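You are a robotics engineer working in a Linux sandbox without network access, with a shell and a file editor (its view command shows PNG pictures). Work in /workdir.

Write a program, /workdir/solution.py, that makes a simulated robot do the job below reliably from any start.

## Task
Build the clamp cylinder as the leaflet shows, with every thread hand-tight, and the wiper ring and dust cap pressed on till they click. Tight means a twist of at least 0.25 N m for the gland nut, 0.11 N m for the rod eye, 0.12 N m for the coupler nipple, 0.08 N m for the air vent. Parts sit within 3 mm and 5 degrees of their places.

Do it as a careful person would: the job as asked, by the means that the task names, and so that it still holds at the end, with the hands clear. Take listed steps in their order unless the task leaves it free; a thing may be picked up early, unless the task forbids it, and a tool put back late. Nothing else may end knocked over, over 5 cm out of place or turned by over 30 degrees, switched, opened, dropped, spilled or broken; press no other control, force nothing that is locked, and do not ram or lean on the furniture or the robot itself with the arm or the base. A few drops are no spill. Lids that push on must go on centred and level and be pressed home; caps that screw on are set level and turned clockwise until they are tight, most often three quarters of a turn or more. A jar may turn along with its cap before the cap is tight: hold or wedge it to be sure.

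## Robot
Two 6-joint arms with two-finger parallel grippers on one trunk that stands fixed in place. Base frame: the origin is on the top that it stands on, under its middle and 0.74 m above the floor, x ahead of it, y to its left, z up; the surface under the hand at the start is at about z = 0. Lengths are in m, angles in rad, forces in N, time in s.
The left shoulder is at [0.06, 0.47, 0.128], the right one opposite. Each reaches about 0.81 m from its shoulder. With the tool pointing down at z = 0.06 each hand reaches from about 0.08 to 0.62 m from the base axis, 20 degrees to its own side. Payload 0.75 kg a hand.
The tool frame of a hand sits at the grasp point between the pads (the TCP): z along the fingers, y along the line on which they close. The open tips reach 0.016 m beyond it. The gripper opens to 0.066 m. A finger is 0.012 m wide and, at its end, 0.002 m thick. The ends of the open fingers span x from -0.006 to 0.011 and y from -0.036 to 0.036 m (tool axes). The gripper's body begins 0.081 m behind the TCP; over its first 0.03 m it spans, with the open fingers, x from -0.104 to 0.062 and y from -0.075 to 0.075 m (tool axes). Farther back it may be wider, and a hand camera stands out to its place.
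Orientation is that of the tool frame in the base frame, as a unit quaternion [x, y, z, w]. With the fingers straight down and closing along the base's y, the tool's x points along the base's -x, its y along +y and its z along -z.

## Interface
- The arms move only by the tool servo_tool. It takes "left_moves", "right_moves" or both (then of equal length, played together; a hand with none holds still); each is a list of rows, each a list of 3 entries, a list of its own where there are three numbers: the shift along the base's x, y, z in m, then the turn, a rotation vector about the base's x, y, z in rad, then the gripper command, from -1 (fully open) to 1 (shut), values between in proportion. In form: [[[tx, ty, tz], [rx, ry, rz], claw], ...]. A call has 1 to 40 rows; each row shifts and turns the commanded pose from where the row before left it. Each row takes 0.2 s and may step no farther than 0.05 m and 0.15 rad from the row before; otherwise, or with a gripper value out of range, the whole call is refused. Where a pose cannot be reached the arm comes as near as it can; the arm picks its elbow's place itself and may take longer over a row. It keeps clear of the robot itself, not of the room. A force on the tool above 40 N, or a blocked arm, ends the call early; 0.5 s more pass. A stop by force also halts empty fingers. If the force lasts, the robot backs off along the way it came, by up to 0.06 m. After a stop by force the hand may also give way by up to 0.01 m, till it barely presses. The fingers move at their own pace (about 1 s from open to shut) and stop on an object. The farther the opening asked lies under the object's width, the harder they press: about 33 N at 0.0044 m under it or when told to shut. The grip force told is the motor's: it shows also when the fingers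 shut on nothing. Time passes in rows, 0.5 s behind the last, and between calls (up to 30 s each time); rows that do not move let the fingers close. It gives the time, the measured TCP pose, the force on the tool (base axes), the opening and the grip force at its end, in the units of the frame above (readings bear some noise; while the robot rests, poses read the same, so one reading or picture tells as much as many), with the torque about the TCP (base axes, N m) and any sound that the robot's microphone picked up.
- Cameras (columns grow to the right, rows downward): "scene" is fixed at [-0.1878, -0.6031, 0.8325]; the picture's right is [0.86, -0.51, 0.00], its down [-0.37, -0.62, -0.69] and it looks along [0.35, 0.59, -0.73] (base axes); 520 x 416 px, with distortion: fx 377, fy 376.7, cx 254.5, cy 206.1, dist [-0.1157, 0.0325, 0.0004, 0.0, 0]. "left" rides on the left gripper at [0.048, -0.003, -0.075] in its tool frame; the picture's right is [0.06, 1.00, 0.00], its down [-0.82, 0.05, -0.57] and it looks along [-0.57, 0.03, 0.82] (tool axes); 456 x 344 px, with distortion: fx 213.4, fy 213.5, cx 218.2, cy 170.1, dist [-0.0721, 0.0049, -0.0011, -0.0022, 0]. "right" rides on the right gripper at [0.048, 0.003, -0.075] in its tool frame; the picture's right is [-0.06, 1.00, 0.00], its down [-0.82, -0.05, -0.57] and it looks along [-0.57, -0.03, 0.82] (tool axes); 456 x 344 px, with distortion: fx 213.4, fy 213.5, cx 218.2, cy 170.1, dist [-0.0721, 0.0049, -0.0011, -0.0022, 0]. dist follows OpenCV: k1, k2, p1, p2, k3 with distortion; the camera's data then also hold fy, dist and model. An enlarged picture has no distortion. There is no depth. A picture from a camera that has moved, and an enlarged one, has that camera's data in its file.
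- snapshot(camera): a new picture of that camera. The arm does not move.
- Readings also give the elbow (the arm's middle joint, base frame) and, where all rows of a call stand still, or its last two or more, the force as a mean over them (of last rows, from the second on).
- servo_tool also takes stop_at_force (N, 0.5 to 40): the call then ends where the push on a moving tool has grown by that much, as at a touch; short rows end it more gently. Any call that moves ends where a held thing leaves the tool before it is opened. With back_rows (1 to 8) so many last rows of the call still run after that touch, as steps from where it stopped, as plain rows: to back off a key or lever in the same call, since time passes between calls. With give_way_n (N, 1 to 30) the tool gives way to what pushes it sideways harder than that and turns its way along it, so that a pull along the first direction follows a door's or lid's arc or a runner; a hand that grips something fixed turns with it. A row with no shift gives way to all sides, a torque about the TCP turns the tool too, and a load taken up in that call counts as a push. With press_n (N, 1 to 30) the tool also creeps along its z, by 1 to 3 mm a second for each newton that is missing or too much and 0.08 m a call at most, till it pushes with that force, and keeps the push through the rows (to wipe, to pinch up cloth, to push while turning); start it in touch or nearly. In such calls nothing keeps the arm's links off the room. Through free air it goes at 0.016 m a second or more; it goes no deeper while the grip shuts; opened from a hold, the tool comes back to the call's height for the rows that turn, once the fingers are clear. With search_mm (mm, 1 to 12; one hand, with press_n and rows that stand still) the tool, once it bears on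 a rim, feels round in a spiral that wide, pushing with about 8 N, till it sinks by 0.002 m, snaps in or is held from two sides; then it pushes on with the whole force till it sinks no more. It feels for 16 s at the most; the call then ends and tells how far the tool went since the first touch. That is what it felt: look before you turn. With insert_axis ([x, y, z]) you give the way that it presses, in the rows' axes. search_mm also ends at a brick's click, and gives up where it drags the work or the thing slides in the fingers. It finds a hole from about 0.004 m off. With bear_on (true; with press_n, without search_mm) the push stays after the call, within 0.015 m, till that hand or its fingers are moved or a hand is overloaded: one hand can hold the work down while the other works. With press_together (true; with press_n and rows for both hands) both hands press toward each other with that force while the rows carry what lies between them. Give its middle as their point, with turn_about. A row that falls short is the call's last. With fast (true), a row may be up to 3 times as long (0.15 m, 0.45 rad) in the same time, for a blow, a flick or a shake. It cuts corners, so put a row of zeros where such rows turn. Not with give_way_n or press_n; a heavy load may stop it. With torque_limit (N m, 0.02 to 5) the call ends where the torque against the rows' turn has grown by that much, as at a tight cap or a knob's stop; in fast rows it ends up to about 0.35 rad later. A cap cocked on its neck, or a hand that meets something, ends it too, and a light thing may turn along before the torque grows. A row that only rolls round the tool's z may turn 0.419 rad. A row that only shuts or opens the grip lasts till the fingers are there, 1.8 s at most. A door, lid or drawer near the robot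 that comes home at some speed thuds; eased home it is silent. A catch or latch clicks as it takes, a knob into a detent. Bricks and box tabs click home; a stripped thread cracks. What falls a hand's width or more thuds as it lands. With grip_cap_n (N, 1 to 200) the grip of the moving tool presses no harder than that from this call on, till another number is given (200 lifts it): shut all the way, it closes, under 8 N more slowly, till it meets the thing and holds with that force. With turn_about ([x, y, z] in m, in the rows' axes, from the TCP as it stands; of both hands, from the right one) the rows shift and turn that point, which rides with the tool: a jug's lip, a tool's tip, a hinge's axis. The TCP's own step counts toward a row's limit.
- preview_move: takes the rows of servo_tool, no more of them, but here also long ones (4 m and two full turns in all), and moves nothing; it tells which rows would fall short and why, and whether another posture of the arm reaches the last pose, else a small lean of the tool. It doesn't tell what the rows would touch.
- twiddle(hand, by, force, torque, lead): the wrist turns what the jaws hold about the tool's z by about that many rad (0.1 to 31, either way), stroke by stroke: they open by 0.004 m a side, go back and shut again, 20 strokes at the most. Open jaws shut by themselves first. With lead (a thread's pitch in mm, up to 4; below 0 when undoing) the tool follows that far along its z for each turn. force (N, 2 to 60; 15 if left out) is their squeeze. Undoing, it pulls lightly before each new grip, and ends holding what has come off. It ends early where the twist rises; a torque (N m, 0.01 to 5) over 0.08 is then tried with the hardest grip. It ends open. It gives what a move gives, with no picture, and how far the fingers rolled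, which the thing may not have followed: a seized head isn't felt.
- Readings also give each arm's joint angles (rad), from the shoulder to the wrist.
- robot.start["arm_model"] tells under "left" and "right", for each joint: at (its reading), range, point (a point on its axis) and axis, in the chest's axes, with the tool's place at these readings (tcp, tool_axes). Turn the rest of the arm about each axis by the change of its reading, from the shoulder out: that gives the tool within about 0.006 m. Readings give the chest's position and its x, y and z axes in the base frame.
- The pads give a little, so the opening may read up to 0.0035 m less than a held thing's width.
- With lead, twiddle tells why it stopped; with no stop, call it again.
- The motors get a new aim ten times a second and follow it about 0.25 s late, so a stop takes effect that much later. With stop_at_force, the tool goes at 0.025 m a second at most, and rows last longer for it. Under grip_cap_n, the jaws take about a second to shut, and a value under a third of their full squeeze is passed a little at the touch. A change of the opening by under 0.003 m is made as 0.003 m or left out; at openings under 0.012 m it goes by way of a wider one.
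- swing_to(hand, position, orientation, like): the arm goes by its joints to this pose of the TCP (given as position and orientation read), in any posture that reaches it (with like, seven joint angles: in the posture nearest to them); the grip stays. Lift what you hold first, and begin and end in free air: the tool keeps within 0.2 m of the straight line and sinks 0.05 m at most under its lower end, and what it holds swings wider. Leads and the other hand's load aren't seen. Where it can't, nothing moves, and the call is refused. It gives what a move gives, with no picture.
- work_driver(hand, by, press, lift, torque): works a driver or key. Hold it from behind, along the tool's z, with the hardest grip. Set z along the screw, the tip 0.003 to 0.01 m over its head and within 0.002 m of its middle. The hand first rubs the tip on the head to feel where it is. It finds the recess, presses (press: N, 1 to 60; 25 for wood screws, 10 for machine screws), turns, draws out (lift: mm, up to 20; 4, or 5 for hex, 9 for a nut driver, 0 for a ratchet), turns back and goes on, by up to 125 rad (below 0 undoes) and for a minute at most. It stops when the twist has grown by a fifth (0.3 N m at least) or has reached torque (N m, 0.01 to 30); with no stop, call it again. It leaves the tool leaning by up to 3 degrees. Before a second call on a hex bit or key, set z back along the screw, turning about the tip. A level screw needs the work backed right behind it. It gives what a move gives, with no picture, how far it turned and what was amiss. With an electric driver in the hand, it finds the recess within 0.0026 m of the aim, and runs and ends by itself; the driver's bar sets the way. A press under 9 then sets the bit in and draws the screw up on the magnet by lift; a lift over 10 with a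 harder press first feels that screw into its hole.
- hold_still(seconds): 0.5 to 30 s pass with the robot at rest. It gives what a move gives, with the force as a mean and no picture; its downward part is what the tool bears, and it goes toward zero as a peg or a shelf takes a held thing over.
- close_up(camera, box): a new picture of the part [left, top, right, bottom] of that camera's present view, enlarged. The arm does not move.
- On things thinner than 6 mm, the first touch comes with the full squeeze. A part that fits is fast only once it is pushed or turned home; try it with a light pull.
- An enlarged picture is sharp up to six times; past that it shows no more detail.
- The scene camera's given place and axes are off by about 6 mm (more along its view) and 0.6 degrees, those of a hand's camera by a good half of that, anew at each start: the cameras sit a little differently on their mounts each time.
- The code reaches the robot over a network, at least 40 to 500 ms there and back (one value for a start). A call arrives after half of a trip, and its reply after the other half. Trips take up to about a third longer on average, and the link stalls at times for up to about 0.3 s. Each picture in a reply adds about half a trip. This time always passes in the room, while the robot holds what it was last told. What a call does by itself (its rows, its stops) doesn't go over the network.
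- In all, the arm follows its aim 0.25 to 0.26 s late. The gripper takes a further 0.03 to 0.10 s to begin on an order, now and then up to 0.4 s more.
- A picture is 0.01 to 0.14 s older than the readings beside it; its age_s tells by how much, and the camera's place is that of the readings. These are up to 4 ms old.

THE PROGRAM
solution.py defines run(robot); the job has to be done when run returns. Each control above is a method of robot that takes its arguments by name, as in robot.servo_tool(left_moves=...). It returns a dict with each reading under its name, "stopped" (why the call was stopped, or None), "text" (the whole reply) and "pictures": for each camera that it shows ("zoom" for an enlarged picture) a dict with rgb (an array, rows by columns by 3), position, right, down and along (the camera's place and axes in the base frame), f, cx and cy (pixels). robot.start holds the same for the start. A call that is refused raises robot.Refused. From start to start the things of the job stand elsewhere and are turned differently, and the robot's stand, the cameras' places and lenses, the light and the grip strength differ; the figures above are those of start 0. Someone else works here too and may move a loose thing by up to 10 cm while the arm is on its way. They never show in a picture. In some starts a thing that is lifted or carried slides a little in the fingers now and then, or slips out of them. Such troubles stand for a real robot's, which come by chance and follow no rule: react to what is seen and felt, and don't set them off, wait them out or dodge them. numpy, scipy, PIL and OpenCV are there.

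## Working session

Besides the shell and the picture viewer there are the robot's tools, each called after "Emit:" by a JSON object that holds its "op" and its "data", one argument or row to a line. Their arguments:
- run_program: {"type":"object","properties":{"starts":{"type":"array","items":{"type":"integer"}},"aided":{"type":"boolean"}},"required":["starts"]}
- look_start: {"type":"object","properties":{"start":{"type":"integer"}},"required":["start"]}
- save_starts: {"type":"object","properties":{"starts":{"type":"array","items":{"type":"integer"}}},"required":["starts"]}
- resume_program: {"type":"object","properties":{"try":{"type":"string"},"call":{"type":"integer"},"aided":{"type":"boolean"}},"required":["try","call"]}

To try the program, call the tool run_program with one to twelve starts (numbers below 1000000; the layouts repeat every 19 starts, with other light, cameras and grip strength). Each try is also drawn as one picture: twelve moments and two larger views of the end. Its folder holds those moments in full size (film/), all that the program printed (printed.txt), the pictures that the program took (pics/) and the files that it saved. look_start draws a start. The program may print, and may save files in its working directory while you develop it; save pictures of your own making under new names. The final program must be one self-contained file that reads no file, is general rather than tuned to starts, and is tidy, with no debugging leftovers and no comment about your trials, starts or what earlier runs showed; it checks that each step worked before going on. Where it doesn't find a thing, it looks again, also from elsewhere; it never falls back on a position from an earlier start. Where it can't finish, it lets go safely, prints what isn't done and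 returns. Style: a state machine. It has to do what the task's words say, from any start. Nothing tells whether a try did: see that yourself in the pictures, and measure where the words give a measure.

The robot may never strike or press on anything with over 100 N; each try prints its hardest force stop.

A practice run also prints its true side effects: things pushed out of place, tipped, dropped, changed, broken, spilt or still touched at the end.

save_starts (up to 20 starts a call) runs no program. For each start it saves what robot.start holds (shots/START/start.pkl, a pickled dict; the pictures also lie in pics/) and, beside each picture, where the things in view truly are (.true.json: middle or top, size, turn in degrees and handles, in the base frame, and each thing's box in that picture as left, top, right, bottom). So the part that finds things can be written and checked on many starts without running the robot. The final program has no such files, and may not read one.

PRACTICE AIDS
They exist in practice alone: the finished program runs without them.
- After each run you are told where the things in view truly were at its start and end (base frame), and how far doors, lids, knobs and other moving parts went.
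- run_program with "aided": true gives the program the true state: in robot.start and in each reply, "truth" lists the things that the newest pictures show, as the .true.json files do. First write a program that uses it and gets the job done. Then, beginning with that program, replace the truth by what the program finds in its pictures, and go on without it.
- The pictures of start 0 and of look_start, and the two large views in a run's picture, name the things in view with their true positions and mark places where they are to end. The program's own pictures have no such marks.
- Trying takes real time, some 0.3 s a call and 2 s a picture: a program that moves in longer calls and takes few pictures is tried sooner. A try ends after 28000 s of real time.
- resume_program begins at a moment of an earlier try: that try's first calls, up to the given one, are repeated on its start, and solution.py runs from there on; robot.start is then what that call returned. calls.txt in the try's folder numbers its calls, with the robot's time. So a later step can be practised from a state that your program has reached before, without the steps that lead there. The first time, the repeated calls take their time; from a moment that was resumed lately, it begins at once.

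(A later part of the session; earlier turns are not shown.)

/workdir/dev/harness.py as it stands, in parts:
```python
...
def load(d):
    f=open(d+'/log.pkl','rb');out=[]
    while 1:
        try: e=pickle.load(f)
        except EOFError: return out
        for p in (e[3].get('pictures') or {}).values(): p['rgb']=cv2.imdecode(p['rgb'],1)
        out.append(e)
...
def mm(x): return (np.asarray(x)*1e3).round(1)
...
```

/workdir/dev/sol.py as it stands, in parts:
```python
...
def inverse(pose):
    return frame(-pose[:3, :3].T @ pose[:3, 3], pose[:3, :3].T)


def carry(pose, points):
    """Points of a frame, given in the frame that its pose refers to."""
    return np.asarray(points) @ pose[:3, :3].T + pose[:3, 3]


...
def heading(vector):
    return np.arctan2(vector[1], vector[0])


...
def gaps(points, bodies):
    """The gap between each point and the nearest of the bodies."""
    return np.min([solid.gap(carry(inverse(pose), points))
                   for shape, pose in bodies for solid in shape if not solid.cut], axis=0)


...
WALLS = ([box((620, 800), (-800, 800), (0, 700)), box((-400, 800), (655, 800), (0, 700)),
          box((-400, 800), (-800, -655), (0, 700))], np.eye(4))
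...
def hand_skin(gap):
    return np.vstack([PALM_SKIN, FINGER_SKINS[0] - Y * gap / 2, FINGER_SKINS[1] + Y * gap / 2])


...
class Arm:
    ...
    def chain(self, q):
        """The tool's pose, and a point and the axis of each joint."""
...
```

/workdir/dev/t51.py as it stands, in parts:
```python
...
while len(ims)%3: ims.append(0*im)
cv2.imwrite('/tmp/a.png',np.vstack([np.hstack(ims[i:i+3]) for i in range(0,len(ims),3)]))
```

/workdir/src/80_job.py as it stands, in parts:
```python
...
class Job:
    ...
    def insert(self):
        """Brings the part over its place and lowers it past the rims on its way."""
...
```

```bash
cd /workdir; cat src/40_arm.py; cat src/30_shapes.py
```

```text
# ---------------------------------------------------------------- the arms

OPEN = 66 * MM
TIP = 16 * MM                   # how far the finger tips reach beyond the tool's origin
WRIST_FRICTION = 0.1            # the part of a twist reading that never reaches the fingers
FAST, SLOW = 35 * MM, 8 * MM    # ways per row


class Trouble(Exception):
    """A step did not work; the state machine decides what follows."""


class Arm:
    """One arm: its kinematics, its calibration and its moves.

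    Joint vectors are in the motors' terms, mirrored for the left arm so that
    both arms are alike.  Poses are the true ones as far as calibrated.
    """

    JOINTS = [0, 1, 3, 4, 5, 6]
    AXES = np.array([Z, Y, Y, Z, Y, Z])
    DEAD_BAND = np.array([3.2, 5.5, 5, 0.5, 0.5, 2]) * 1e-3

    def __init__(self, link, side):
        self.link, self.side = link, side
        start = link.last
        model = start["arm_model"][side]
        points = np.array(model["point"])[self.JOINTS] + start["chest position"]
        axes = np.array(model["axis"])[self.JOINTS]
        angles = np.array(model["at"])[self.JOINTS]
        self.signs = np.where(self.AXES[:, 2] > 0, np.sign(axes[0, 2]), 1)
        self.limits = np.sort(np.array(model["range"])[self.JOINTS].T * self.signs, axis=0)
        self.shoulder = points[1]
        turns = self.turns(angles * self.signs)
        tool = frame(np.add(model["tcp"], start["chest position"]), turns[5])
        self.upper = turns[1].T @ (points[2] - points[1]) * [1, 0, 1]
        self.fore = norm(points[4] - points[2])
        self.flange = frame(Z * norm(tool[:3, 3] - points[4]))
        self.offsets = np.zeros(6)
        self.lens = start["pictures"][side]
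        self.given_mount = inverse(tool) @ camera_pose(self.lens)
        self.mount = self.given_mount
        self.slack = np.zeros(6)
        self.claw = -1.0
        self.table_colour = np.array([0.43, -0.18])

    # kinematics

    def turns(self, q):
        return list(itertools.accumulate(map(rot, self.AXES * q[:, None]), np.matmul))

    def chain(self, q):
        """The tool's pose, and a point and the axis of each joint."""
        turns = self.turns(q)
        elbow = self.shoulder + turns[1] @ self.upper
        wrist = elbow + turns[2][:, 2] * self.fore
        points = np.array([self.shoulder] * 2 + [elbow] + [wrist] * 3)
        axes = np.einsum("ijk,ik->ij", turns, self.AXES)
        return frame(wrist, turns[5]) @ self.flange, points, axes

    def tool_at(self, q):
        return self.chain(q + self.offsets)[0]

    def solve(self, pose, spare=0.06):
        """The joints for a pose, elbow up and wrist bent down, or None."""
        wrist = pose @ inverse(self.flange)
        arm = wrist[:3, 3] - self.shoulder
        upper, span = norm(self.upper), norm(arm)
        bend = (span ** 2 - upper ** 2 - self.fore ** 2) / (2 * upper * self.fore)
        if abs(bend) > 0.985:
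            return None
        bend, crook = np.arccos(bend), np.arctan2(self.upper[0], self.upper[2])
        lean = np.arccos(arm[2] / span) - np.arcsin(self.fore * np.sin(bend) / span)
        q = np.array([heading(arm), lean - crook, bend + crook, 0, 0, 0])
        rest = rot(Y * -(q[1] + q[2])) @ rot(Z * -q[0]) @ wrist[:3, :3]
        q[3:] = heading(rest[:2, 2]), np.arccos(rest[2, 2]), np.arctan2(rest[2, 1], -rest[2, 0])
        q = wrap(q - self.offsets)
        inside = (q > self.limits[0] + spare) & (q < self.limits[1] - spare)
        return q if inside.all() and q[4] > 0.25 else None

    def aloft(self, waist, radius, yaw=0.0, tilt=0.0):
        """A posture with the fingers above all that stands on the table."""
        place = self.shoulder * [1, 1, 0] + [radius * np.cos(waist), radius * np.sin(waist), 0.31]
        return self.solve(frame(place, pointing(waist + yaw, tilt)), 0.15)

    def rising(self, q, height, radius=1.0, room=lambda q: 1.0):
        """Postures that lift the hand straight up.  If need be it leans, draws in or dodges for room."""
        path = [q]
        while len(path) < 40:
            pose = self.tool_at(path[-1])
            inward = (self.shoulder - pose[:3, 3]) * [1, 1, 0]
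            lift, across = min(15 * MM, height - pose[2, 3]), np.cross(Z, unit(inward))
            if lift < MM and norm(inward) < radius:
                break
            up, draw, side = np.c_[[Z * lift, unit(inward) * 15 * MM, across * 15 * MM], np.zeros((3, 3))]
            steps = [up, up + np.r_[0, 0, 0, across * 0.06], up + draw, draw, up + side, up - side, up - draw]
            options = [self.solve(nudged(pose, step), np.r_[[0.03] * 5, -1])
                       for step in (steps if lift >= MM else [draw])]
            options = [np.clip(q, *(self.limits * 0.99)) for q in options
                       if q is not None and abs(q - path[-1]).max() < 0.5
                       and self.bend(q) > min(0.35, self.bend(path[-1]) - 0.001)]
            if not options:
                break
            enough = min(12 * MM, room(path[-1]) - 0.3 * MM)
            path.append(options[0] if room(options[0]) > enough else
                        max(options, key=lambda q: min(room(q), enough)))
        return path

    def room(self, q, points, obstacles):
        """How much room the links and some points that ride with the tool have, up to 3 cm."""
        tool, joints, _ = self.chain(q + self.offsets)
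        crook = self.shoulder + self.turns(q)[1] @ (self.upper * [0.33, 0, 1])
        links = clearance(np.vstack([crook, np.linspace(joints[2], joints[3], 8)]), obstacles, 0.07)
        # The robot will not take the middle of its hand nearer to the arm's foot than this.
        middle = carry(self.chain(q)[0], points[abs(points[:, 0]) < 36 * MM])
        guarded = clearance(middle, [(KEEP_OUT, frame(self.shoulder * [1, 1, 0]))])
        return min(clearance(carry(tool, points), obstacles), links - 0.04, guarded)

    def bend(self, q):
        """How far the elbow is from straight."""
        return q[2] + self.offsets[2] - np.arctan2(self.upper[0], self.upper[2])

    def strain(self, q):
        """How awkward a posture is: about 0 at ease and 1 near the arm's limits."""
        return (2 * max(0, 0.8 - self.bend(q)) + 2 * max(0, 0.7 - q[4]) + 2 * max(0, q[4] - 1.85)
                + 0.15 * abs(q[3]) + 0.08 * abs(q[5]))

    # readings

    def read(self, name):
        return self.link.last[f"{self.side}_{name}"]

    @property
    def q(self):
        """The joint readings, refined by the finer position reading."""
        q = np.array(self.read("joint angles"))[self.JOINTS] * self.signs
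        tool, points, axes = self.chain(q)
        jacobian = np.cross(axes, tool[:3, 3] - points).T
        miss = self.read("position") - tool[:3, 3]
        return q + jacobian.T @ np.linalg.solve(jacobian @ jacobian.T + 0.03 * np.eye(3), miss)

    def q_of(self, picture):
        """The joints at which a picture of the hand's camera was taken."""
        q, goal = self.q, camera_pose(picture) @ inverse(self.given_mount)
        for _ in range(2):
            tool, points, axes = self.chain(q)
            jacobian = np.c_[np.cross(axes, tool[:3, 3] - points), axes].T
            q = q + np.linalg.lstsq(jacobian, difference(goal, tool), rcond=1e-3)[0]
        return q

    @property
    def tool(self):
        return self.tool_at(self.q)

    pose = tool

    @property
    def gap(self):
        return self.read("finger_gap")

    @property
    def twist(self):
        """The torque with which the hand turns a thing clockwise."""
        return self.read("ft_torque")[2]

    def bodies(self, q):
        """The hand and both links as bodies."""
        tool, points, _ = self.chain(q + self.offsets)
        found = [(PALM, tool)] + [(shape, tool @ pose) for shape, pose in fingers(self.gap)]
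        for a, b in (points[1:3], points[2:4]):
            found.append((LINK, frame(a, aligning(Z, b - a))))
        return found

    # moves

    def send(self, rows, **options):
        """Plays rows of shift and turn; tells why the arm stopped, if it did."""
        for first in range(0, len(rows), 40):
            moves = [[list(row[:3]), list(row[3:]), self.claw] for row in rows[first:first + 40]]
            reply = self.link.call("servo_tool", **{f"{self.side}_moves": moves}, **options)
            if reply["stopped"]:
                self.slack = np.zeros(6)
                return reply["stopped"]
        return None

    def command(self, q):
        """The commanded pose that holds the soft joints at q against weight and friction."""
        tool, points, axes = self.chain(q)
        hand, ahead = carry(tool, -0.11 * Z), np.cross(axes[1], Z)
        sag = np.zeros(6)
        sag[1] = (0.030 * (hand - points[1]) + 0.043 * (points[2] - points[1])) @ ahead
        sag[2] = 0.032 * (hand - points[2]) @ ahead
        return self.chain(q - sag + self.slack * self.DEAD_BAND)[0]

    def follow(self, path, **options):
        """Goes through joint vectors."""
        poses = [self.command(path[0])]
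        for before, q in zip(path, path[1:]):
            self.slack = np.where(abs(q - before) > 3e-4, np.sign(q - before), self.slack)
            poses.append(self.command(q))
        stop = self.send([difference(b, a) for a, b in zip(poses, poses[1:])], **options)
        if not stop:
            crept = np.clip(self.slack - (self.q - path[-1]) / self.DEAD_BAND, -1, 1)
            self.slack = np.where(np.ptp(path, axis=0) < 3e-3, crept, self.slack)
        return stop

    def paced(self, corners, pace):
        """A joint path through the corners, in rows that ease in and out."""
        fine = np.vstack([np.linspace(a, b, 1 + int(20 * abs(b - a).max()), endpoint=False)
                          for a, b in zip(corners, corners[1:])] + [corners[-1]])
        poses = [self.chain(q)[0] for q in fine]
        steps = np.array([difference(b, a) for a, b in zip(poses, poses[1:])])
        rows = np.max([norm(steps[:, :3], axis=1) / pace, norm(steps[:, 3:], axis=1) / 0.12,
                       abs(np.diff(fine, axis=0)).max(1) / 0.15], axis=0)
        done = np.r_[0, np.cumsum(rows + 1e-9)]
        count = int(done[-1]) + 1 + 2 * (done[-1] > 1)
        speed = np.minimum(1, np.minimum(np.arange(count) + 1, count - np.arange(count)) / 2)
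        marks = np.r_[0, np.cumsum(speed)] / speed.sum() * done[-1]
        return np.array([np.interp(marks, done, column) for column in fine.T]).T

    def line(self, goal, pace=SLOW, **options):
        """Moves the tool straight to a pose."""
        start = self.tool
        step = difference(goal, start)
        count = int(max(norm(step[:3]) / pace, norm(step[3:]) / 0.1)) + 1
        path = [self.solve(nudged(start, step * (k + 1) / count), 0) for k in range(count)]
        if any(q is None for q in path):
            raise Trouble(f"out of the {self.side} arm's reach")
        return self.follow([self.q] + path, **options)

    def correct(self, goal):
        """One short step to a pose, which leaves alone the joints that are nearly right."""
        q, aim = self.q, self.solve(goal, 0)
        if aim is None:
            raise Trouble(f"out of the {self.side} arm's reach")
        return self.follow(self.paced([q, np.where(abs(aim - q) < 7e-4, q, aim)], 20 * MM))

    def settle(self, goal, aside=0.7 * MM, height=2 * MM, ahead=0.02):
        """Corrects the tool until a point ahead of it is near its goal; tells if it came close."""
        lead, pushed = frame(Z * ahead), np.zeros(3)
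        for _ in range(8):
            miss = difference(goal @ lead, self.tool @ lead)
            if norm(miss[:2]) < aside and abs(miss[2]) < height and norm(miss[3:]) < 0.02:
                return True
            pushed += miss[:3]
            if norm(pushed) > 20 * MM:
                break
            self.correct(goal)
        return norm(difference(goal @ lead, self.tool @ lead)[:3]) < aside + 2.5 * MM

    def lift(self, height):
        """Lifts the hand, twice if it has been weighing on something."""
        goal = self.tool[2, 3] + height
        for _ in range(2):
            path = self.rising(self.q, goal)
            stop = self.follow(self.paced(path + path[-1:], SLOW))
            if stop or self.tool[2, 3] > goal - 9 * MM:
                break
        return stop

    def roll(self, angle, step, sink=0.0, **options):
        """Turns the hand about its axis, clockwise from above, while it sinks."""
        q = self.q
        end = self.solve(raised(self.tool, -sink), -1) if sink else None
        end = np.r_[(q if end is None else end)[:5], q[5] + angle]
        return self.follow(np.linspace(q, end, 2 + int(abs(angle) / step)), **options)

    def press(self, force, **options):
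        return self.send(np.zeros((6, 6)), press_n=force, **options)

    def relax(self):
        """Takes the push off the tool, which stays where it is."""
        self.send([np.r_[Z * MM, 0, 0, 0]] * 8, stop_at_force=1)

    def aim_gap(self, gap):
        """Sets the opening that the fingers take on during the next move."""
        self.claw = float(np.clip(1 - 2 * gap / OPEN, -1, 1))

    def set_gap(self, gap, **options):
        """Moves the fingers.  That shakes the joints, so no pull is left on them first."""
        q, before = self.q, self.gap
        pulling, self.slack = self.command(q), np.zeros(6)
        self.aim_gap(gap)
        self.send([difference(self.command(q), pulling), np.zeros(6)], **options)
        while abs(self.gap - gap) > 4 * MM and abs(self.gap - before) > MM and self.read("grip_force") < 8:
            before = self.gap
            self.send(np.zeros((1, 6)))


class Link:
    """The robot, with its latest readings and whether a click was heard."""

    def __init__(self, robot):
        self.robot, self.last, self.clicked = robot, dict(robot.start), False

    def call(self, control, **arguments):
        try:
            reply = getattr(self.robot, control)(**arguments)
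        except self.robot.Refused as refusal:
            raise Trouble(f"refused: {refusal}") from None
        self.last.update(reply)
        self.clicked |= any(sound in str(reply.get("heard")) for sound in ("snap", "click"))
        return reply


def camera_pose(picture):
    axes = np.transpose([picture["right"], picture["down"], picture["along"]])
    return frame(picture["position"], Rotation.from_matrix(axes).as_matrix())
# ---------------------------------------------------------------- the things, in mm

VENT_PORT, NIPPLE_PORT = (-60, 0, 88), (74, 0, 54)
BARREL_TOP = 112 * MM
VENT_HOLE, NIPPLE_HOLE = (28, 0, 20), (-28, 0, 20)

SHAPES = {
    "cylinder body": [
        box((-61.8, 94.9), (-37.8, 37.8), (1.2, 11)),
        box((57, 91), (-17, 17), (12, 54)),
        box((-72, -20), (-12, 12), (67.1, 88)),
        Lathe([(25.9, 22), (25.9, 96.5), (23.4, 96.5), (23.4, 111.9)]),
        bore(20.8, 24.5, 111.9), bore(5.9, -12, 0, VENT_PORT), bore(7.5, -12, 0, NIPPLE_PORT),
        *(bore(5.4, 1, 12, (x, y, 0)) for x in (-50, 82) for y in (-27, 27))],
    "fitting holder": [
        box((-55, 55), (-26, 26), (0, 20)),
        bore(5.6, -15, 0, VENT_HOLE), bore(7.2, -15, 0, NIPPLE_HOLE)],
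    "air vent": [
        Lathe([(3.5, 0), (4.8, 1.5), (4.8, 9)]), prism(6, 17, (9.3, 18.7)),
        Lathe([(7, 19), (5.5, 30)])],
    "coupler nipple": [
        Lathe([(5, 0), (6.5, 1.5), (6.5, 10)]), prism(6, 22, (10.5, 20.7)),
        Lathe([(7.4, 21), (7.4, 28.3)]), Lathe([(6.3, 28.3), (6.3, 31.3)]),
        Lathe([(7.4, 31.3), (7.4, 36.8), (6.8, 38.4), (5.5, 40)]), bore(3, 39.5, 40)],
    "dust cap": [Lathe([(11.5, 0), (11.5, 21), (10, 22.6)]), bore(8, 0, 19)],
    "piston rod": [
        Lathe([(19.5, 0.5), (19.5, 18)]),
        Lathe([(9, 18), (9, 142.6), (6, 145), (6, 157), (4, 159)])],
    "stop tube": [Lathe([(13, 0.5), (13, 29.5)]), bore(9.5, 0.5, 29.5)],
    "return spring": [Lathe([(17.7, 1), (17.7, 52)]), bore(14.3, 1, 52)],
    "guide bush": [Lathe([(19.6, 0.5), (19.6, 14), (23, 14), (23, 21.6)]), bore(9.55, 0.5, 21.6)],
    "rod seal": [Lathe([(15, 0), (15, 8)]), bore(9.5, 0, 8)],
    "gland nut": [
        Lathe([(29, 0), (29, 28.4), (27, 32.9), (12.2, 32.9), (12.2, 39)]),
        bore(9.6, 29, 39), bore(24, 0, 29)],
    "wiper ring": [
        Lathe([(17.6, 0.3), (17.6, 10.1), (9.7, 11.8)]), bore(14, 0.3, 8), bore(9.55, 8, 11.8)],
    "rod eye": [
        Lathe([(12, 0), (12, 14.4), (8, 20)]), bore(6.5, 0, 13),
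        Lathe([(15.4, -8), (16.9, -6.5), (16.9, 6.5), (15.4, 8)], (0, 0, 35), X * PI / 2),
        bore(7.6, -8, 8, (0, 0, 35), X * PI / 2)],
    "leaflet": [Block([(x, y, z) for x in (-210, 210)
                       for y, z in ((-96, 0), (96, 0), (96, 265))])],
}

TRUNK = [
    Lathe([(51, 0), (51, 55), (42, 55), (42, 90)]),
    Lathe([(24, 0), (24, 700)], (20, 0, 30), -Y * 0.31)]
ARM_FOOT = [Lathe([(105, 0), (105, 11)]), Lathe([(67, 0), (67, 85)]), Lathe([(45, 85), (45, 160)]),
            box((-195, 0), (-50, 50), (0, 65))]
KEEP_OUT = [Lathe([(96, 0), (109, 40), (100, 80), (94, 120), (80, 160), (70, 195)])]
WALLS = ([box((620, 800), (-800, 800), (0, 700)), box((-400, 800), (655, 800), (0, 700)),
          box((-400, 800), (-800, -655), (0, 700))], np.eye(4))

FINGERS = [[Block([(x, side * y, z) for xs, ys, z in (
    ((-2.7, 8.6), (0, 2.2), 15.8), ((-18, 22), (2, 24), -44),
    ((-21, 25), (4, 24), -62), ((-16, 20), (5, 26), -81)) for x in xs for y in ys])]
    for side in (-1, 1)]
PALM = [
    box((-35, 35), (-75, 75), (-115, -81)),
    box((-118, -30), (-28, 28), (-150, -83)),
    box((30, 62), (-10, 10), (-115, -68)),
    box((-32, 32), (-32, 32), (-225, -115))]


def skin(shape, spacing):
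    return np.vstack([solid.skin(spacing) for solid in shape if not solid.cut])


FINGER_SKINS = [skin(finger, 5 * MM) for finger in FINGERS]
PALM_SKIN = np.vstack([skin(PALM, 12 * MM), grid(range(-28, 29, 8), range(-68, 69, 8), [-81]) * MM,
                       grid(range(-110, -35, 8), range(-20, 21, 8), [-83]) * MM])
LINK = [Lathe([(38, 0), (38, 305)])]


def fingers(gap):
    """Both fingers as bodies in the tool frame."""
    return [(finger, frame(Y * side * gap / 2)) for finger, side in zip(FINGERS, (-1, 1))]


def hand_skin(gap):
    return np.vstack([PALM_SKIN, FINGER_SKINS[0] - Y * gap / 2, FINGER_SKINS[1] + Y * gap / 2])
```

```bash
cd /workdir; ls runs/061_start2006 | grep -v '^v_' | head -80; sed -n '/call 476/,$p' runs/061_start2006/dbg.txt | cut -c1-200 | head -120
```

```text
calls.txt
ck_0062_choose_vent.pkl
ck_0070_set_down_vent.pkl
ck_0081_choose_vent.pkl
ck_0089_set_down_vent.pkl
ck_0099_choose_vent.pkl
ck_0107_insert_vent.pkl
ck_0117_fasten_vent.pkl
ck_0131_fasten_vent.pkl
ck_0141_fasten_vent.pkl
ck_0151_fasten_vent.pkl
ck_0161_fasten_vent.pkl
ck_0171_fasten_vent.pkl
ck_0181_fasten_vent.pkl
ck_0191_fasten_vent.pkl
ck_0201_fasten_vent.pkl
ck_0211_fasten_vent.pkl
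ck_0221_fasten_vent.pkl
ck_0238_fasten_vent.pkl
ck_0248_fasten_vent.pkl
ck_0255_choose_nipple.pkl
ck_0263_set_down_nipple.pkl
ck_0273_choose_nipple.pkl
ck_0281_set_down_nipple.pkl
ck_0291_choose_nipple.pkl
ck_0302_insert_nipple.pkl
ck_0313_fasten_nipple.pkl
ck_0324_fasten_nipple.pkl
ck_0335_fasten_nipple.pkl
ck_0352_fasten_nipple.pkl
ck_0364_fasten_nipple.pkl
ck_0372_choose_cap.pkl
ck_0380_set_down_cap.pkl
ck_0390_choose_cap.pkl
ck_0398_insert_cap.pkl
ck_0409_fasten_cap.pkl
ck_0417_choose_rod.pkl
ck_0427_set_down_rod.pkl
ck_0437_choose_rod.pkl
ck_0446_insert_rod.pkl
ck_0469_fasten_rod.pkl
ck_0476_choose_rod.pkl
ck_0554_choose_rod.pkl
ck_0557_choose_rod.pkl
ck_0560_choose_rod.pkl
ck_0563_choose_rod.pkl
ck_0566_choose_rod.pkl
ck_0569_choose_rod.pkl
ck_0572_choose_rod.pkl
ck_0576_choose_rod.pkl
ck_0579_choose_rod.pkl
dbg.txt
film
film.png
fits.pkl
log.pkl
pics
printed.txt
solution.py
== choose piston rod call 476 t809 
   477 t812 servo r 11  [ 130.5 -207.9  311. ] F 0 5 4 Tz -0.08 roll -1.009 gap 42.6 0   
   479 t817 servo r 16  [ 152.2 -132.   308.8] F -2 -6 -4 Tz -0.05 roll -2.587 gap 42.6 0   
   zoom 481 piston rod q0.56 e0.21 n160 [ 10.8 -37.3  14.7] 
   zoom 481 stop tube q0.47 e0.28 n149 [ 77.9 -15.   15. ] [-1.5  0.3 -0.   0.5  2.  -0.2]
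   zoom 481 wiper ring q0.50 e0.26 n189 [ 70.5 -17.2   6.1] [-6.3 -3.6  0.1 -0.5  1.1  0. ]
   zoom 481 rod eye q0.64 e0.30 n249 [ 68.  -12.5  11. ] 
   482 t828 servo r 40  [ 154.2 -128.7  308.4] F 2 4 4 Tz 0.07 roll 1.819 gap 42.6 0   
   483 t829 servo r 2  [ 154.  -128.3  308.3] F 1 4 2 Tz 0.11 roll 1.983 gap 42.6 0   
   zoom 485 piston rod q0.02 e0.05 n64 [  96.6 -232.5   14.5] 
   zoom 485 stop tube - 
   zoom 486 piston rod q0.55 e0.21 n215 [ 57.3 -79.6  14.5] 
   zoom 486 stop tube q0.44 e0.25 n146 [ 78.9 -11.8  15. ] [ 8.6 20.7 -0.  -0.3 -0.1  0. ]
   zoom 486 gland nut q0.30 e0.12 n346 [ 68.  -21.   19.7] [-3.2 12.4  0.2 -1.   2.   0. ]
   487 t836 servo r 16  [ 304.7 -468.7  310.1] F 4 0 3 Tz -0.07 roll 0.042 gap 42.6 0   
   488 t842 servo l 22  [168.2  46.8 309.6] F -4 8 -6 Tz 0.12 roll -1.122 gap 33.6 0   
   zoom 490 piston rod q0.54 e0.27 n143 [-106.3  174.7   14.3] 
   zoom 490 gland nut q0.11 e0.03 n129 [-126.9   26.3   19.5] [ -3.4 -80.7   0.   -0.3   0.2  -0. ]
   zoom 491 piston rod q0.77 e0.40 n208 [ 52.7 -83.7  14.4] 
   zoom 491 stop tube q0.27 e0.14 n140 [ 72.8 -19.5  15. ] [ 3.7 14.4  0.  -0.1 -0.2 -0. ]
   492 t849 servo l 17  [170.3  40.2 308.6] F 2 -7 3 Tz 0.06 roll -2.585 gap 33.6 0   
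   494 t853 servo l 13  [169.3  43.4 311.6] F -4 7 -5 Tz -0.03 roll -1.607 gap 33.6 0   
   zoom 496 piston rod q0.75 e0.38 n217 [ 47.4 -80.7  14.1] 
   zoom 496 rod eye q0.65 e0.33 n82 [ 67.9 -30.2  10.9] 
   497 t863 servo l 27  [313.6 465.9 309.8] F 4 -1 4 Tz -0.11 roll -0.033 gap 33.6 0   
   498 t867 servo r 16  [174.  -54.2 312.1] F -4 -9 -6 Tz -0.01 roll 1.6 gap 42.6 0   
   zoom 500 piston rod q0.70 e0.32 n217 [ 59.  -79.9  14.7] 
   zoom 500 stop tube q0.58 e0.38 n73 [ 79.4 -18.3  15. ] [ 9.1 15.5  0.  -4.6  2.3  0.2]
   501 t876 servo r 29  [ 308.8 -220.1  303.7] F 3 5 4 Tz -0.04 roll -1.922 gap 42.6 0   
   503 t879 servo r 7  [ 365.8 -168.7  307.3] F -5 -5 -4 Tz -0.07 roll -2.519 gap 42.6 0   
   505 t883 servo r 10  [ 240.7 -164.   304.7] F 3 5 2 Tz 0.07 roll -1.452 gap 42.6 0   
   507 t886 servo r 6  [173.8 -57.9 311.8] F -2 -9 -6 Tz 0.05 roll -1.019 gap 42.6 0   
   zoom 509 piston rod q0.53 e0.21 n161 [ 12.5 -43.4  14.4] 
   zoom 509 stop tube q0.72 e0.49 n54 [ 75.1 -15.   15. ] [-6.3  1.1 -0.  -1.1  1.3 -0. ]
   zoom 509 wiper ring q0.77 e0.63 n44 [ 68.  -15.8   6.1] [-10.4  -1.3   0.   -0.4   0.7  -0. ]
   zoom 509 rod eye q0.75 e0.38 n99 [ 64.6 -11.4  10.9] 
   510 t890 servo r 6  [276.5 -95.2 307.3] F -2 -5 -4 Tz -0.01 roll -1.532 gap 42.6 0   
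   zoom 512 piston rod q0.04 e0.02 n55 [ 134.7 -147.8   14.4] 
   zoom 512 gland nut q0.11 e0.21 n70 [137.6 -97.3  19.5] [ 26.6 -15.5   0.    0.6   0.1   0.1]
   zoom 512 wiper ring q0.11 e0.31 n36 [151.7 -82.6   6. ] [47.4 -1.4 -0.  -0.2  0.   0. ]
   zoom 512 rod eye q0.12 e0.17 n72 [125.9 -83.9  10.9] 
   513 t895 servo r 7  [278.9 -94.5 302.8] F 3 9 4 Tz -0.08 roll -1.991 gap 42.6 0   
   515 t898 servo r 6  [ 368.3 -166.6  303.5] F 1 2 -1 Tz -0.03 roll -2.0 gap 42.6 0   
   517 t901 servo r 6  [ 437.9 -257.7  307.5] F 6 4 4 Tz -0.06 roll -2.522 gap 42.6 0   
   519 t910 servo r 29  [ 302.  -468.6  310.1] F 5 0 3 Tz 0.08 roll 0.031 gap 42.6 0   
   520 t914 servo l 17  [167.9  45.3 311.6] F -3 8 -6 Tz -0.06 roll 1.543 gap 33.6 0   
   zoom 522 piston rod q0.78 e0.38 n214 [ 63.1 -80.5  14.3] 
   zoom 522 rod eye q0.19 e0.10 n124 [ 73.  -20.6  11. ] 
   523 t924 servo l 34  [366.6 150.3 307.8] F 3 -7 4 Tz 0.06 roll -2.567 gap 33.6 0   
   zoom 525 piston rod q0.50 e0.23 n130 [ 187.8 -148.5   14.5] 
   zoom 525 stop tube - 
   zoom 525 gland nut q0.00 e-0.01 n198 [  99.4 -281.7   19.5] [-55.3 -60.9   0.    0.3   0.4   0. ]
   zoom 525 wiper ring - 
   zoom 525 rod eye q0.42 e0.25 n53 [ 156.5 -209.6   10.9] 
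   zoom 526 piston rod q0.35 e0.09 n90 [528.9 402.6  14.4] 
   zoom 526 stop tube q0.09 e0.02 n75 [494.5 466.1  15. ] [47.  36.  -0.   0.6  1.4  0. ]
   zoom 526 gland nut q0.30 e0.11 n162 [489.5 441.3  19.4] [42.7 14.6 -0.1 -0.4 -1.6  0.1]
   zoom 526 wiper ring q0.11 e0.02 n120 [449.9 426.8   6. ] [ 1.  -9.9 -0.  -1.2 -0.1 -0. ]
   zoom 526 rod eye q0.25 e0.07 n164 [492.4 467.1  11. ] 
   zoom 527 piston rod q0.75 e0.31 n110 [ 437.1 -137.3   14.5] 
   zoom 527 stop tube q0.23 e0.10 n63 [ 490.2 -190.7   15. ] [ 36.4 -24.4   0.    0.    1.3  -0. ]
   zoom 527 gland nut q0.10 e0.01 n106 [ 488.2 -168.6   19.4] [35.2 -6.  -0.1  1.3 -1.2  0.1]
   zoom 527 wiper ring q0.05 e0.00 n93 [ 495.9 -204.9    6. ] [ 40.5 -31.3  -0.    1.    0.   -0. ]
   zoom 527 rod eye q0.48 e0.15 n113 [ 490.8 -194.9   10.9] 
   528 t931 servo l 11  [314.9 213.5 309.2] F 5 -6 4 Tz -0.12 roll -1.522 gap 33.6 0   
   zoom 530 piston rod q0.57 e0.27 n154 [ 41.8 -89.6  14.3] 
   zoom 530 stop tube q0.17 e0.04 n47 [ 66.5 -36.4  15. ] [ 2.1  1.7  0.  -0.1 -0.  -0. ]
   zoom 530 rod eye q0.20 e0.08 n58 [ 66.8 -38.4  10.9] 
   531 t936 servo l 7  [366.5 156.9 312. ] F -5 6 -6 Tz 0.07 roll -2.04 gap 33.6 0   
   zoom 533 piston rod q0.70 e0.34 n104 [ 370.8 -207.8   14.2] 
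   zoom 533 stop tube q0.29 e0.16 n94 [ 383.  -276.7   15. ] [ 8.9  1.5 -0.  -0.1 -0.2 -0. ]
   zoom 533 gland nut q0.00 e-0.00 n186 [ 356.2 -356.3   19.6] [-18.1 -83.2   0.1   0.2  -0.6  -0. ]
   zoom 533 rod eye q0.28 e0.10 n184 [ 380. -270.   11.] 
   zoom 534 piston rod q0.58 e0.29 n110 [ 501.1 -212.1   14.3] 
   zoom 534 stop tube q0.22 e0.14 n63 [ 527.2 -234.2   15. ] [ 55.  -45.4  -0.    0.   -0.3   0. ]
   zoom 534 gland nut q0.18 e0.04 n147 [ 520.4 -210.4   19.5] [ 49.2 -25.6   0.   -0.2   1.9   0. ]
   zoom 534 wiper ring q0.06 e0.01 n94 [ 461.3 -176.5    6.1] [-12.8  20.6   0.    0.3   0.1   0. ]
   zoom 534 rod eye q0.28 e0.11 n120 [ 527.5 -243.7   10.8] 
   zoom 535 piston rod q0.60 e0.23 n100 [417.6 381.   14.4] 
   zoom 535 stop tube q0.17 e0.04 n49 [475.4 439.4  15. ] [41.9 30.1  0.   0.2  0.5  0. ]
   zoom 535 gland nut q0.38 e0.19 n82 [471.1 407.5  19.5] [38.1  1.   0.  -0.6 -1.6 -0.2]
   zoom 535 wiper ring q0.00 e-0.04 n68 [480.7 448.4   6. ] [46.2 33.4 -0.   0.2 -0.2 -0. ]
   zoom 535 rod eye q0.32 e0.08 n108 [462.6 424.7  10.9] 
   536 t942 servo l 6  [373.5 281.6 307.5] F 4 -4 2 Tz 0.11 roll -2.543 gap 33.6 0   
   zoom 538 piston rod q0.69 e0.35 n105 [277.1 -63.7  14.3] 
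   zoom 538 stop tube q0.30 e0.18 n96 [ 271.4 -126.1   15. ] [ 9.9  4.7 -0.  -0.2  0.3  0. ]
   zoom 538 gland nut q0.02 e0.00 n217 [ 223.8 -193.8   19.4] [-39.2 -67.9  -0.1  -0.3  -0.8   0. ]
   zoom 538 wiper ring q0.18 e0.09 n140 [ 267.  -124.9    6. ] [ 8.6 15.5 -0.   0.1  0.8 -0. ]
   zoom 538 rod eye q0.42 e0.16 n131 [ 317.1 -170.9   10.9] 
   zoom 539 piston rod q1.12 e0.58 n71 [504.1 373.6  14.5] 
   zoom 539 stop tube q0.37 e0.17 n49 [545.7 386.2  15. ] [34.8  1.8  0.   0.3  0.2 -0. ]
   zoom 539 wiper ring q0.28 e0.10 n69 [554.1 392.3   6.1] [40.4  5.6  0.   0.1 -0.1 -0. ]
   zoom 539 rod eye q0.54 e0.18 n76 [545.2 383.6  10.9] 
   540 t951 servo l 22  [368.6 160.1 315.2] F -6 7 -7 Tz -0.03 roll -0.038 gap 33.6 0   
   zoom 542 piston rod q0.03 e0.30 n92 [147.3 -82.4  79.7] 
   zoom 542 stop tube q0.00 e0.27 n47 [146.9 -83.8  15. ] [-14.4   5.    0.   -0.   -0.1  -0. ]
   zoom 542 gland nut q0.00 e0.09 n41 [ 137.  -103.2   19.5] [-26.4 -17.8   0.    0.1  -0.   -0. ]
   zoom 542 wiper ring q0.00 e0.38 n105 [149.2 -76.1   6.1] [-7.9 19.6  0.   0.9  0.1 -0. ]
   zoom 542 rod eye q0.16 e0.14 n143 [144.  -84.7  10.9] 
   543 t956 servo l 11  [369.2 151.5 311.1] F 3 -3 3 Tz -0.05 roll 1.023 gap 33.6 0   
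   zoom 545 piston rod q0.86 e0.42 n143 [ 437.2 -129.2   14.4] 
   zoom 545 stop tube q0.00 e-0.03 n58 [ 446.3 -129.3   15. ] [23.5 -2.6 -0.   0.4  0.5  0. ]
   zoom 545 wiper ring q0.00 e-0.01 n100 [ 450.  -141.3    6.1] [24.8 -8.   0.  -0.1  0.   0. ]
   zoom 545 rod eye q0.25 e0.06 n88 [ 431.3 -118.1   10.9] 
   zoom 546 piston rod q0.85 e0.39 n95 [402.6 363.2  14.4] 
   zoom 546 stop tube q0.00 e-0.05 n36 [478.8 420.9  15. ] [57.3 33.4 -0.   0.1 -0.6 -0. ]
   zoom 546 wiper ring q0.00 e-0.04 n70 [471.7 418.7   6.1] [47.8 25.4  0.  -0.1 -0.4 -0. ]
   zoom 546 rod eye q0.28 e0.06 n70 [480.  421.2  11. ] 
   547 t961 servo l 6  [437.5 242.8 306.1] F 3 -2 1 Tz 0.06 roll 0.506 gap 33.6 0   
   549 t966 servo l 18  [260.3 270.7 310.4] F 3 -2 4 Tz -0.03 roll 2.433 gap 33.6 0   
   plan left yaw 4.29 lean 0.8 turn 0.0 ease -1.67 gap 63.6 mounts False cpu 44.4
== pick piston rod call 550 t966 [429.8 345.6  21.4] tilt 95.0
   551 t977 servo l 40  [500.1 375.7 290.4] F -1 2 8 Tz 0.53 roll -1.778 gap 63.5 0   
   552 t978 servo l 7  [499.8 378.7 186.4] F -4 0 -3 Tz -0.01 roll -2.084 gap 63.5 0 stopped in row 6 (left hand): the force on the tool passed its limit at 40 N (the readings are from after the stop)
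!! TROUBLE pick stopped in row 6 (left hand): the force on the tool passed its limit at 40 N (the readings are from after the stop); the commanded pose is now the measured one
== recover piston rod call 552 t978 [429.8 345.6  21.4] tilt 95.0
   553 t980 servo l 2  [499.8 378.7 186.6] F -3 -0 -4 Tz 0.0 roll -2.084 gap 63.5 0   
   554 t982 servo l 6  [498.9 379.  216.8] F -6 1 -5 Tz 0.1 roll -2.009 gap 63.5 0   
== choose piston rod call 554 t982 [429.8 345.6  21.4] tilt 95.0
   plan left yaw 4.29 lean 0.8 turn 0.0 ease -2.17 gap 63.6 mounts False cpu 0.4
```

```bash
cd /workdir; ls runs/061_start2006/pics | tail -80 | tr '\n' ' '; ls runs/061_start2006 | grep '^v_' | tail -60 | tr '\n' ' '; cat dev/rep5.py; cat dev/harness.py
```

```text
537_left.json 537_left.png 538_zoom.json 538_zoom.png 539_zoom.json 539_zoom.png 541_left.json 541_left.png 544_left.json 544_left.png 545_zoom.json 545_zoom.png 548_right.json 548_right.png 549_zoom.json 549_zoom.png 551_right.json 551_right.png 553_right.json 553_right.png 555_right.json 555_right.png 557_right.json 557_right.png 558_zoom.json 558_zoom.png 560_right.json 560_right.png 561_zoom.json 561_zoom.png 563_right.json 563_right.png 566_right.json 566_right.png 568_right.json 568_right.png 571_left.json 571_left.png 572_zoom.json 572_zoom.png 574_left.json 574_left.png 575_zoom.json 575_zoom.png 576_zoom.json 576_zoom.png 577_zoom.json 577_zoom.png 579_left.json 579_left.png 580_zoom.json 580_zoom.png 582_left.json 582_left.png 583_zoom.json 583_zoom.png 584_zoom.json 584_zoom.png 585_zoom.json 585_zoom.png 587_left.json 587_left.png 588_zoom.json 588_zoom.png 589_zoom.json 589_zoom.png 592_left.json 592_left.png 593_zoom.json 593_zoom.png 595_left.json 595_left.png 596_zoom.json 596_zoom.png 597_zoom.json 597_zoom.png 599_left.json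 599_left.png 601_left.json 601_left.png v_0374_dust_cap.png v_0380_held_dust_cap.png v_0382_held_dust_cap.png v_0390_dust_cap.png v_0392_dust_cap.png v_0398_held_dust_cap.png v_0400_held_dust_cap.png v_0417_mounted_dust_cap.png v_0420_piston_rod.png v_0427_held_piston_rod.png v_0429_held_piston_rod.png v_0437_piston_rod.png v_0440_piston_rod.png v_0446_held_piston_rod.png v_0448_held_piston_rod.png v_0449_cylinder_body.png v_0472_cylinder_body.png v_0474_mounted_piston_rod.png v_0481_stop_tube.png v_0481_wiper_ring.png v_0485_stop_tube.png v_0486_gland_nut.png v_0486_stop_tube.png v_0490_gland_nut.png v_0491_stop_tube.png v_0500_stop_tube.png v_0509_stop_tube.png v_0509_wiper_ring.png v_0512_gland_nut.png v_0512_wiper_ring.png v_0525_gland_nut.png v_0525_stop_tube.png v_0525_wiper_ring.png v_0526_gland_nut.png v_0526_stop_tube.png v_0526_wiper_ring.png v_0527_gland_nut.png v_0527_stop_tube.png v_0527_wiper_ring.png v_0530_stop_tube.png v_0533_gland_nut.png v_0533_stop_tube.png v_0534_gland_nut.png v_0534_stop_tube.png v_0534_wiper_ring.png v_0535_gland_nut.png v_0535_stop_tube.png v_0535_wiper_ring.png v_0538_gland_nut.png v_0538_stop_tube.png v_0538_wiper_ring.png v_0539_stop_tube.png v_0539_wiper_ring.png v_0542_gland_nut.png v_0542_stop_tube.png v_0542_wiper_ring.png v_0545_stop_tube.png v_0545_wiper_ring.png v_0546_stop_tube.png v_0546_wiper_ring.png """offline: replay logged replies from checkpoints: rep5.py RUN CK[:ncalls] ..."""
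import sys,os;sys.path.insert(0,'/workdir/dev')
import drive as D,harness,sol
from harness import load
run=sys.argv[1];L={e[0]:e for e in load('/workdir/runs/'+run)}
class End(Exception): pass
class Rep:
    class Refused(Exception): pass
    def __init__(s,n,last): s.n,s.last,s.start=n,last,{}
    def __getattr__(s,name):
        def f(**a):
            s.n+=1
            if s.n>s.last or s.n not in L or L[s.n][1]!=name: raise End
            return L[s.n][3]
        return f
os.makedirs('/tmp/rep5',exist_ok=True);os.chdir('/tmp/rep5');harness._log=sys.stdout
D.instrument()
for a in sys.argv[2:]:
    n,k=(list(map(int,a.split(':')))+[3])[:2]
    job,state=D.job_for(Rep(n,n+k),f'{run}/{n}')
    job.state=state
    try: job.run()
    except End: pass
"""dev only: logs calls and pictures"""
import pickle,numpy as np,cv2,time
np.set_printoptions(precision=4,suppress=True,linewidth=200)
class Logged:
    def __init__(s,robot):
        s._r=robot;s.start=robot.start;s.Refused=robot.Refused;s.f=open('log.pkl','wb');s.n=0;s.put('start',{},robot.start)
    def put(s,name,a,r):
        r=dict(r)
        if r.get('pictures'):
            r['pictures']={k:dict(p,rgb=cv2.imencode('.png',np.asarray(p['rgb']))[1]) for k,p in r['pictures'].items()}
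        pickle.dump((s.n,name,a,r),s.f);s.f.flush()
    def __getattr__(s,name):
        def f(**a):
            r=getattr(s._r,name)(**a);s.n+=1;s.put(name,a,r);return r
        return f
def load(d):
    f=open(d+'/log.pkl','rb');out=[]
    while 1:
        try: e=pickle.load(f)
        except EOFError: return out
        for p in (e[3].get('pictures') or {}).values(): p['rgb']=cv2.imdecode(p['rgb'],1)
        out.append(e)
def spy_match(sol):
    m0=sol.match
    def m(view,thing,guesses,*a):
        f=m0(view,thing,guesses,*a)
        if view.f>220: print('   zoom',view.arm.link.robot.n,thing.name,'-' if f is None else f'q{f.quality:.2f} e{f.score:.2f} n{f.count} {sol.carry(f.pose,thing.centre).round(3)}')
        return f
    sol.match=m
def save(w,name,extra=None):
    r=w.link.robot;w.link.robot=None;pickle.dump((r.n,w,extra),open(f'ck_{name}_{r.n}.pkl','wb'));w.link.robot=r
def restore(robot,path):
    import glob
    n,w,extra=pickle.load(open(glob.glob('/workdir/runs/'+path+'*.pkl')[0],'rb'));w.link.robot=Logged(robot);w.link.robot.n=n;w.link.last.update(robot.start);return w
_log=None
def log(*a):
    global _log
    if _log is None: _log=open('dbg.txt','a')
    print(*a,file=_log,flush=True)
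def _nm(sh):
    import sol
    for k,v in sol.SHAPES.items():
        if len(v)==len(sh) and all(abs(a.centre-b.centre).max()<2e-3 and abs(a.radius-b.radius)<2e-3 for a,b in zip(v,sh)): return k
def mm(x): return (np.asarray(x)*1e3).round(1)
def shot(view,bodies,name,others=(),sc=1):
    with open('fits.pkl','ab') as f: pickle.dump(dict(name=name,jpg=cv2.imencode('.jpg',view.rgb,[1,97])[1],f=view.f,middle=view.middle,tool=view.tool,cam=view.pose,gap=view.gap,table=view.arm.table_colour,pose=bodies[0][1],others=[(_nm(sh),P) for sh,P in others]),f)
    im=cv2.resize(view.rgb[:,:,::-1].copy(),None,fx=sc,fy=sc)
    for sh,P in bodies:
        for u in view.outline(sh,P,others)[1]: cv2.circle(im,tuple(np.round(((u+.5)*sc-.5)*16).astype(int)),16,(0,255,0),-1,cv2.LINE_AA,4)
    cv2.putText(im,name,(4,14),0,.5,(255,255,0),1);cv2.imwrite(f'v_{name.replace(" ","_")}.png',im)
def spy(sol,draw=True):
    m0=sol.match
    def m(view,thing,guesses,reach,spread,others,*a,**k):
        guesses=list(guesses);f=m0(view,thing,guesses,reach,spread,others,*a,**k)
        if view.f>220:
            n=view.arm.link.robot.n
            log('   zoom',n,thing.name,'-' if f is None else f'q{f.quality:.2f} e{f.score:.2f} n{f.count} {mm(sol.carry(f.pose,thing.centre))}',mm(sol.difference(f.pose,guesses[0])) if f and len(guesses)==1 else '')
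            if draw and len(guesses)==1: shot(view,[(thing.shape,f.pose if f else guesses[0])],f'{n:04d} {thing.name}',others)
        return f
    sol.match=m
    c0=sol.Link.call
    def c(s,control,**a):
        r=c0(s,control,**a)
        if control not in('snapshot','close_up'):
            side=a.get('hand') or ('left' if 'left_moves' in a else 'right')
            log('  ',s.robot.n,f"t{r['time']:.0f}",control[:5],side[0],len(a.get(side+'_moves',[])),{k:v for k,v in a.items() if 'moves' not in k and k!='hand'} or '',mm(r[side+'_position']),'F',' '.join(f'{x:.0f}' for x in r[side+'_ft_force']),'Tz',r[side+'_ft_torque'][2],'roll',r[side+'_joint angles'][6],'gap',round(r[side+'_finger_gap']*1e3,1),round(r[side+'_grip_force']),r['stopped'] or '',' '.join(l for l in r['text'].split('\n') if not l.startswith(('time','left','right','chest','pictures','stopped','stops')) or 'out of reach' in l)[:300],{k:v for k,v in r.items() if not k.startswith(('left','right','chest','stopped')) and k not in('time','text','pictures','truth','stops so far','heard')} or '')
        return r
    sol.Link.call=c
```

```bash
cd /workdir/dev; cat > t52.py <<'E'
import sys;sys.path.insert(0,'/workdir/dev')
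from harness import *
L={e[0]:e for e in load('/workdir/runs/'+sys.argv[1])}
ims=[]
for n in map(int,sys.argv[2:]):
    p=list(L[n][3]['pictures'].values())[0];im=np.asarray(p['rgb'])[:,:,::-1].copy();im=cv2.resize(im,(456,344));cv2.putText(im,str(n),(4,16),0,.6,(255,255,0),2);ims.append(im)
while len(ims)%3: ims.append(0*ims[0])
cv2.imwrite('/tmp/a.png',np.vstack([np.hstack(ims[i:i+3]) for i in range(0,len(ims),3)]))
E
python3 t52.py 061_start2006 480 489 495 537 539 538
```

```text
(no output)
```

View /tmp/a.png

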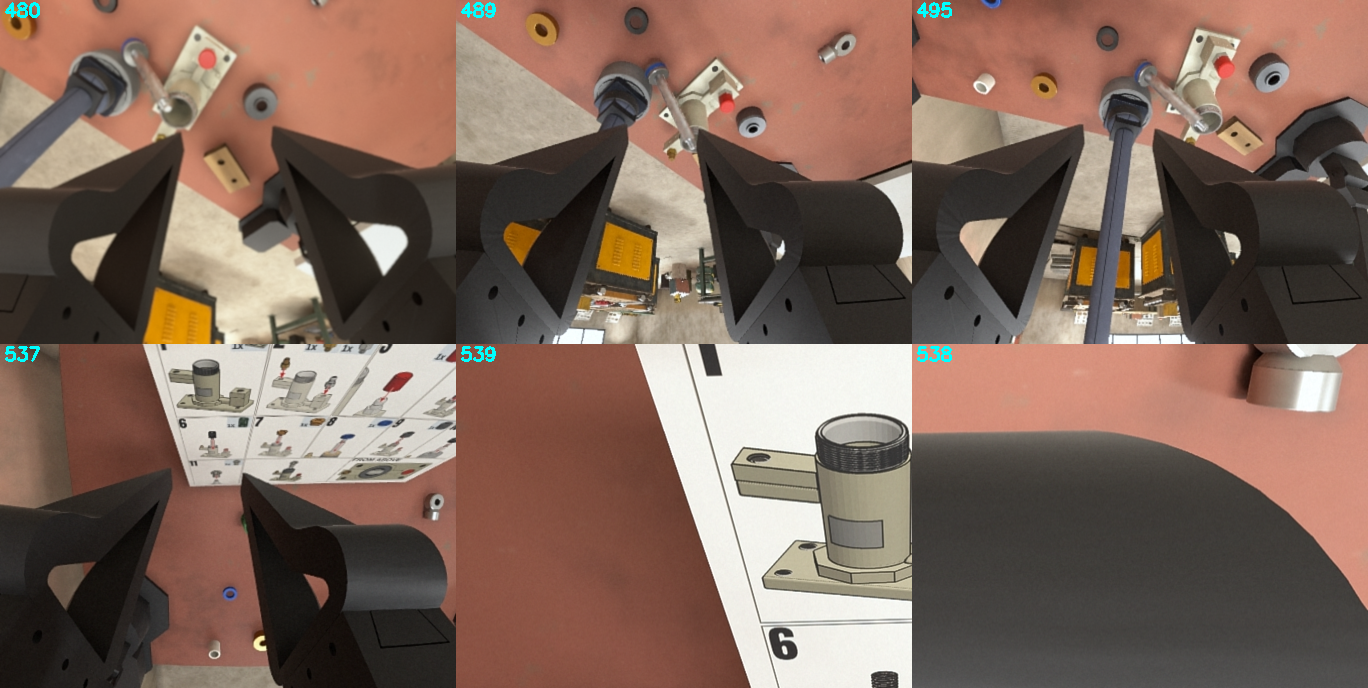

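Emit:
{"op": "save_starts", "data": {
  "starts": [2006]
}}

```text
shots/2006: start.pkl, pics/000_scene.true.json, pics/000_right.true.json, pics/000_left.true.json
```

```bash
cd /workdir/dev; cat > t53.py <<'E'
import sys,pickle,glob,json;sys.path.insert(0,'/workdir/dev')
from drive import *
L={e[0]:e for e in load('/workdir/runs/061_start2006')}
n,job,nm=pickle.load(open(glob.glob('/workdir/runs/061_start2006/ck_0554*')[0],'rb'))
w=job.world;a=w.arms[0]
print('leaflet',mm(w.leaflet[0][1][:3,3]),np.degrees(heading(w.leaflet[0][1][:3,0])))
for k in L:
    r=L[k][3]
    if r.get('stopped') and 'force' in r['stopped'] and k>540:
        w.link.last.update(r);P=carry(a.tool,hand_skin(a.gap))
        d=gaps(P,w.leaflet);i=d.argmin();dw=gaps(P,[WALLS]);j=dw.argmin()
        tool,J,_=a.chain(a.q+a.offsets)
        print(k,mm(a.tool[:3,3]),'leaflet',mm(d[i]),mm(P[i]),mm(carry(inverse(w.leaflet[0][1]),P[i])),'wall',mm(dw[j]),mm(P[j]),'link',mm(gaps(np.linspace(J[2],J[3],20),w.leaflet).min()))
E
python3 t53.py
```

```text
leaflet [452. 126.   0.] -86.0
552 [499.7 383.6 187.7] leaflet 15.5 [525.1 357.1 179.7] [-225.5   89.   179.7] wall 8.9 [611.1 448.8 246.1] link 166.8
555 [501.5 383.  201. ] leaflet 14.4 [526.9 356.2 194.3] [-224.4   90.8  194.3] wall 8.9 [611.1 448.1 262.9] link 167.3
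558 [502.  384.1 202.8] leaflet 15.1 [527.1 356.9 196.9] [-225.1   91.1  196.9] wall 8.4 [611.6 448.6 265.2] link 169.0
561 [501.4 384.7 211.2] leaflet 15.9 [526.7 357.6 204.9] [-225.9   90.6  204.9] wall 8.7 [611.3 449.4 273. ] link 169.1
564 [500.5 385.3 210.2] leaflet 16.7 [525.8 358.4 203.3] [-226.7   89.9  203.3] wall 8.9 [611.1 450.4 270.3] link 169.1
567 [500.8 382.5 221.8] leaflet 13.9 [526.1 355.6 214.9] [-223.9   89.9  214.9] wall 8.6 [611.4 447.5 282. ] link 167.6
570 [500.7 384.6 207.9] leaflet 15.7 [525.7 357.4 201.2] [-225.7   89.7  201.2] wall 8.5 [611.5 448.6 268.7] link 168.5
573 [500.5 384.9 160.3] leaflet 16.5 [525.9 358.2 153. ] [-226.5   89.9  153. ] wall 8.8 [611.2 450.7 219.1] link 168.7
577 [502.6 385.4 166.6] leaflet 16.4 [527.9 358.3 160.9] [-226.4   91.9  160.9] wall 8.6 [611.4 450.4 229.8] link 169.7
```

```bash
cd /workdir; python3 - <<'E'
import json
d=json.load(open('shots/2006/pics/000_scene.true.json'))
for t in (d if isinstance(d,list) else d.get('things',d)):
    if 'leaf' in json.dumps(t): print(t)
E
ls runs/061_start2006/film
```

```text
{'name': 'leaflet', 'centre': [0.449, 0.12, 0.133], 'size': [0.42, 0.193, 0.265], 'yaw': -86.0, 'tilt': 0, 'foot_top_z': [0.0, 0.265], 'box': [265, 52, 423, 211]}
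00_0s.png
01_40s.png
02_71s.png
03_120s.png
04_174s.png
05_218s.png
06_334s.png
07_420s.png
08_586s.png
09_809s.png
10_898s.png
11_1034s.png
```

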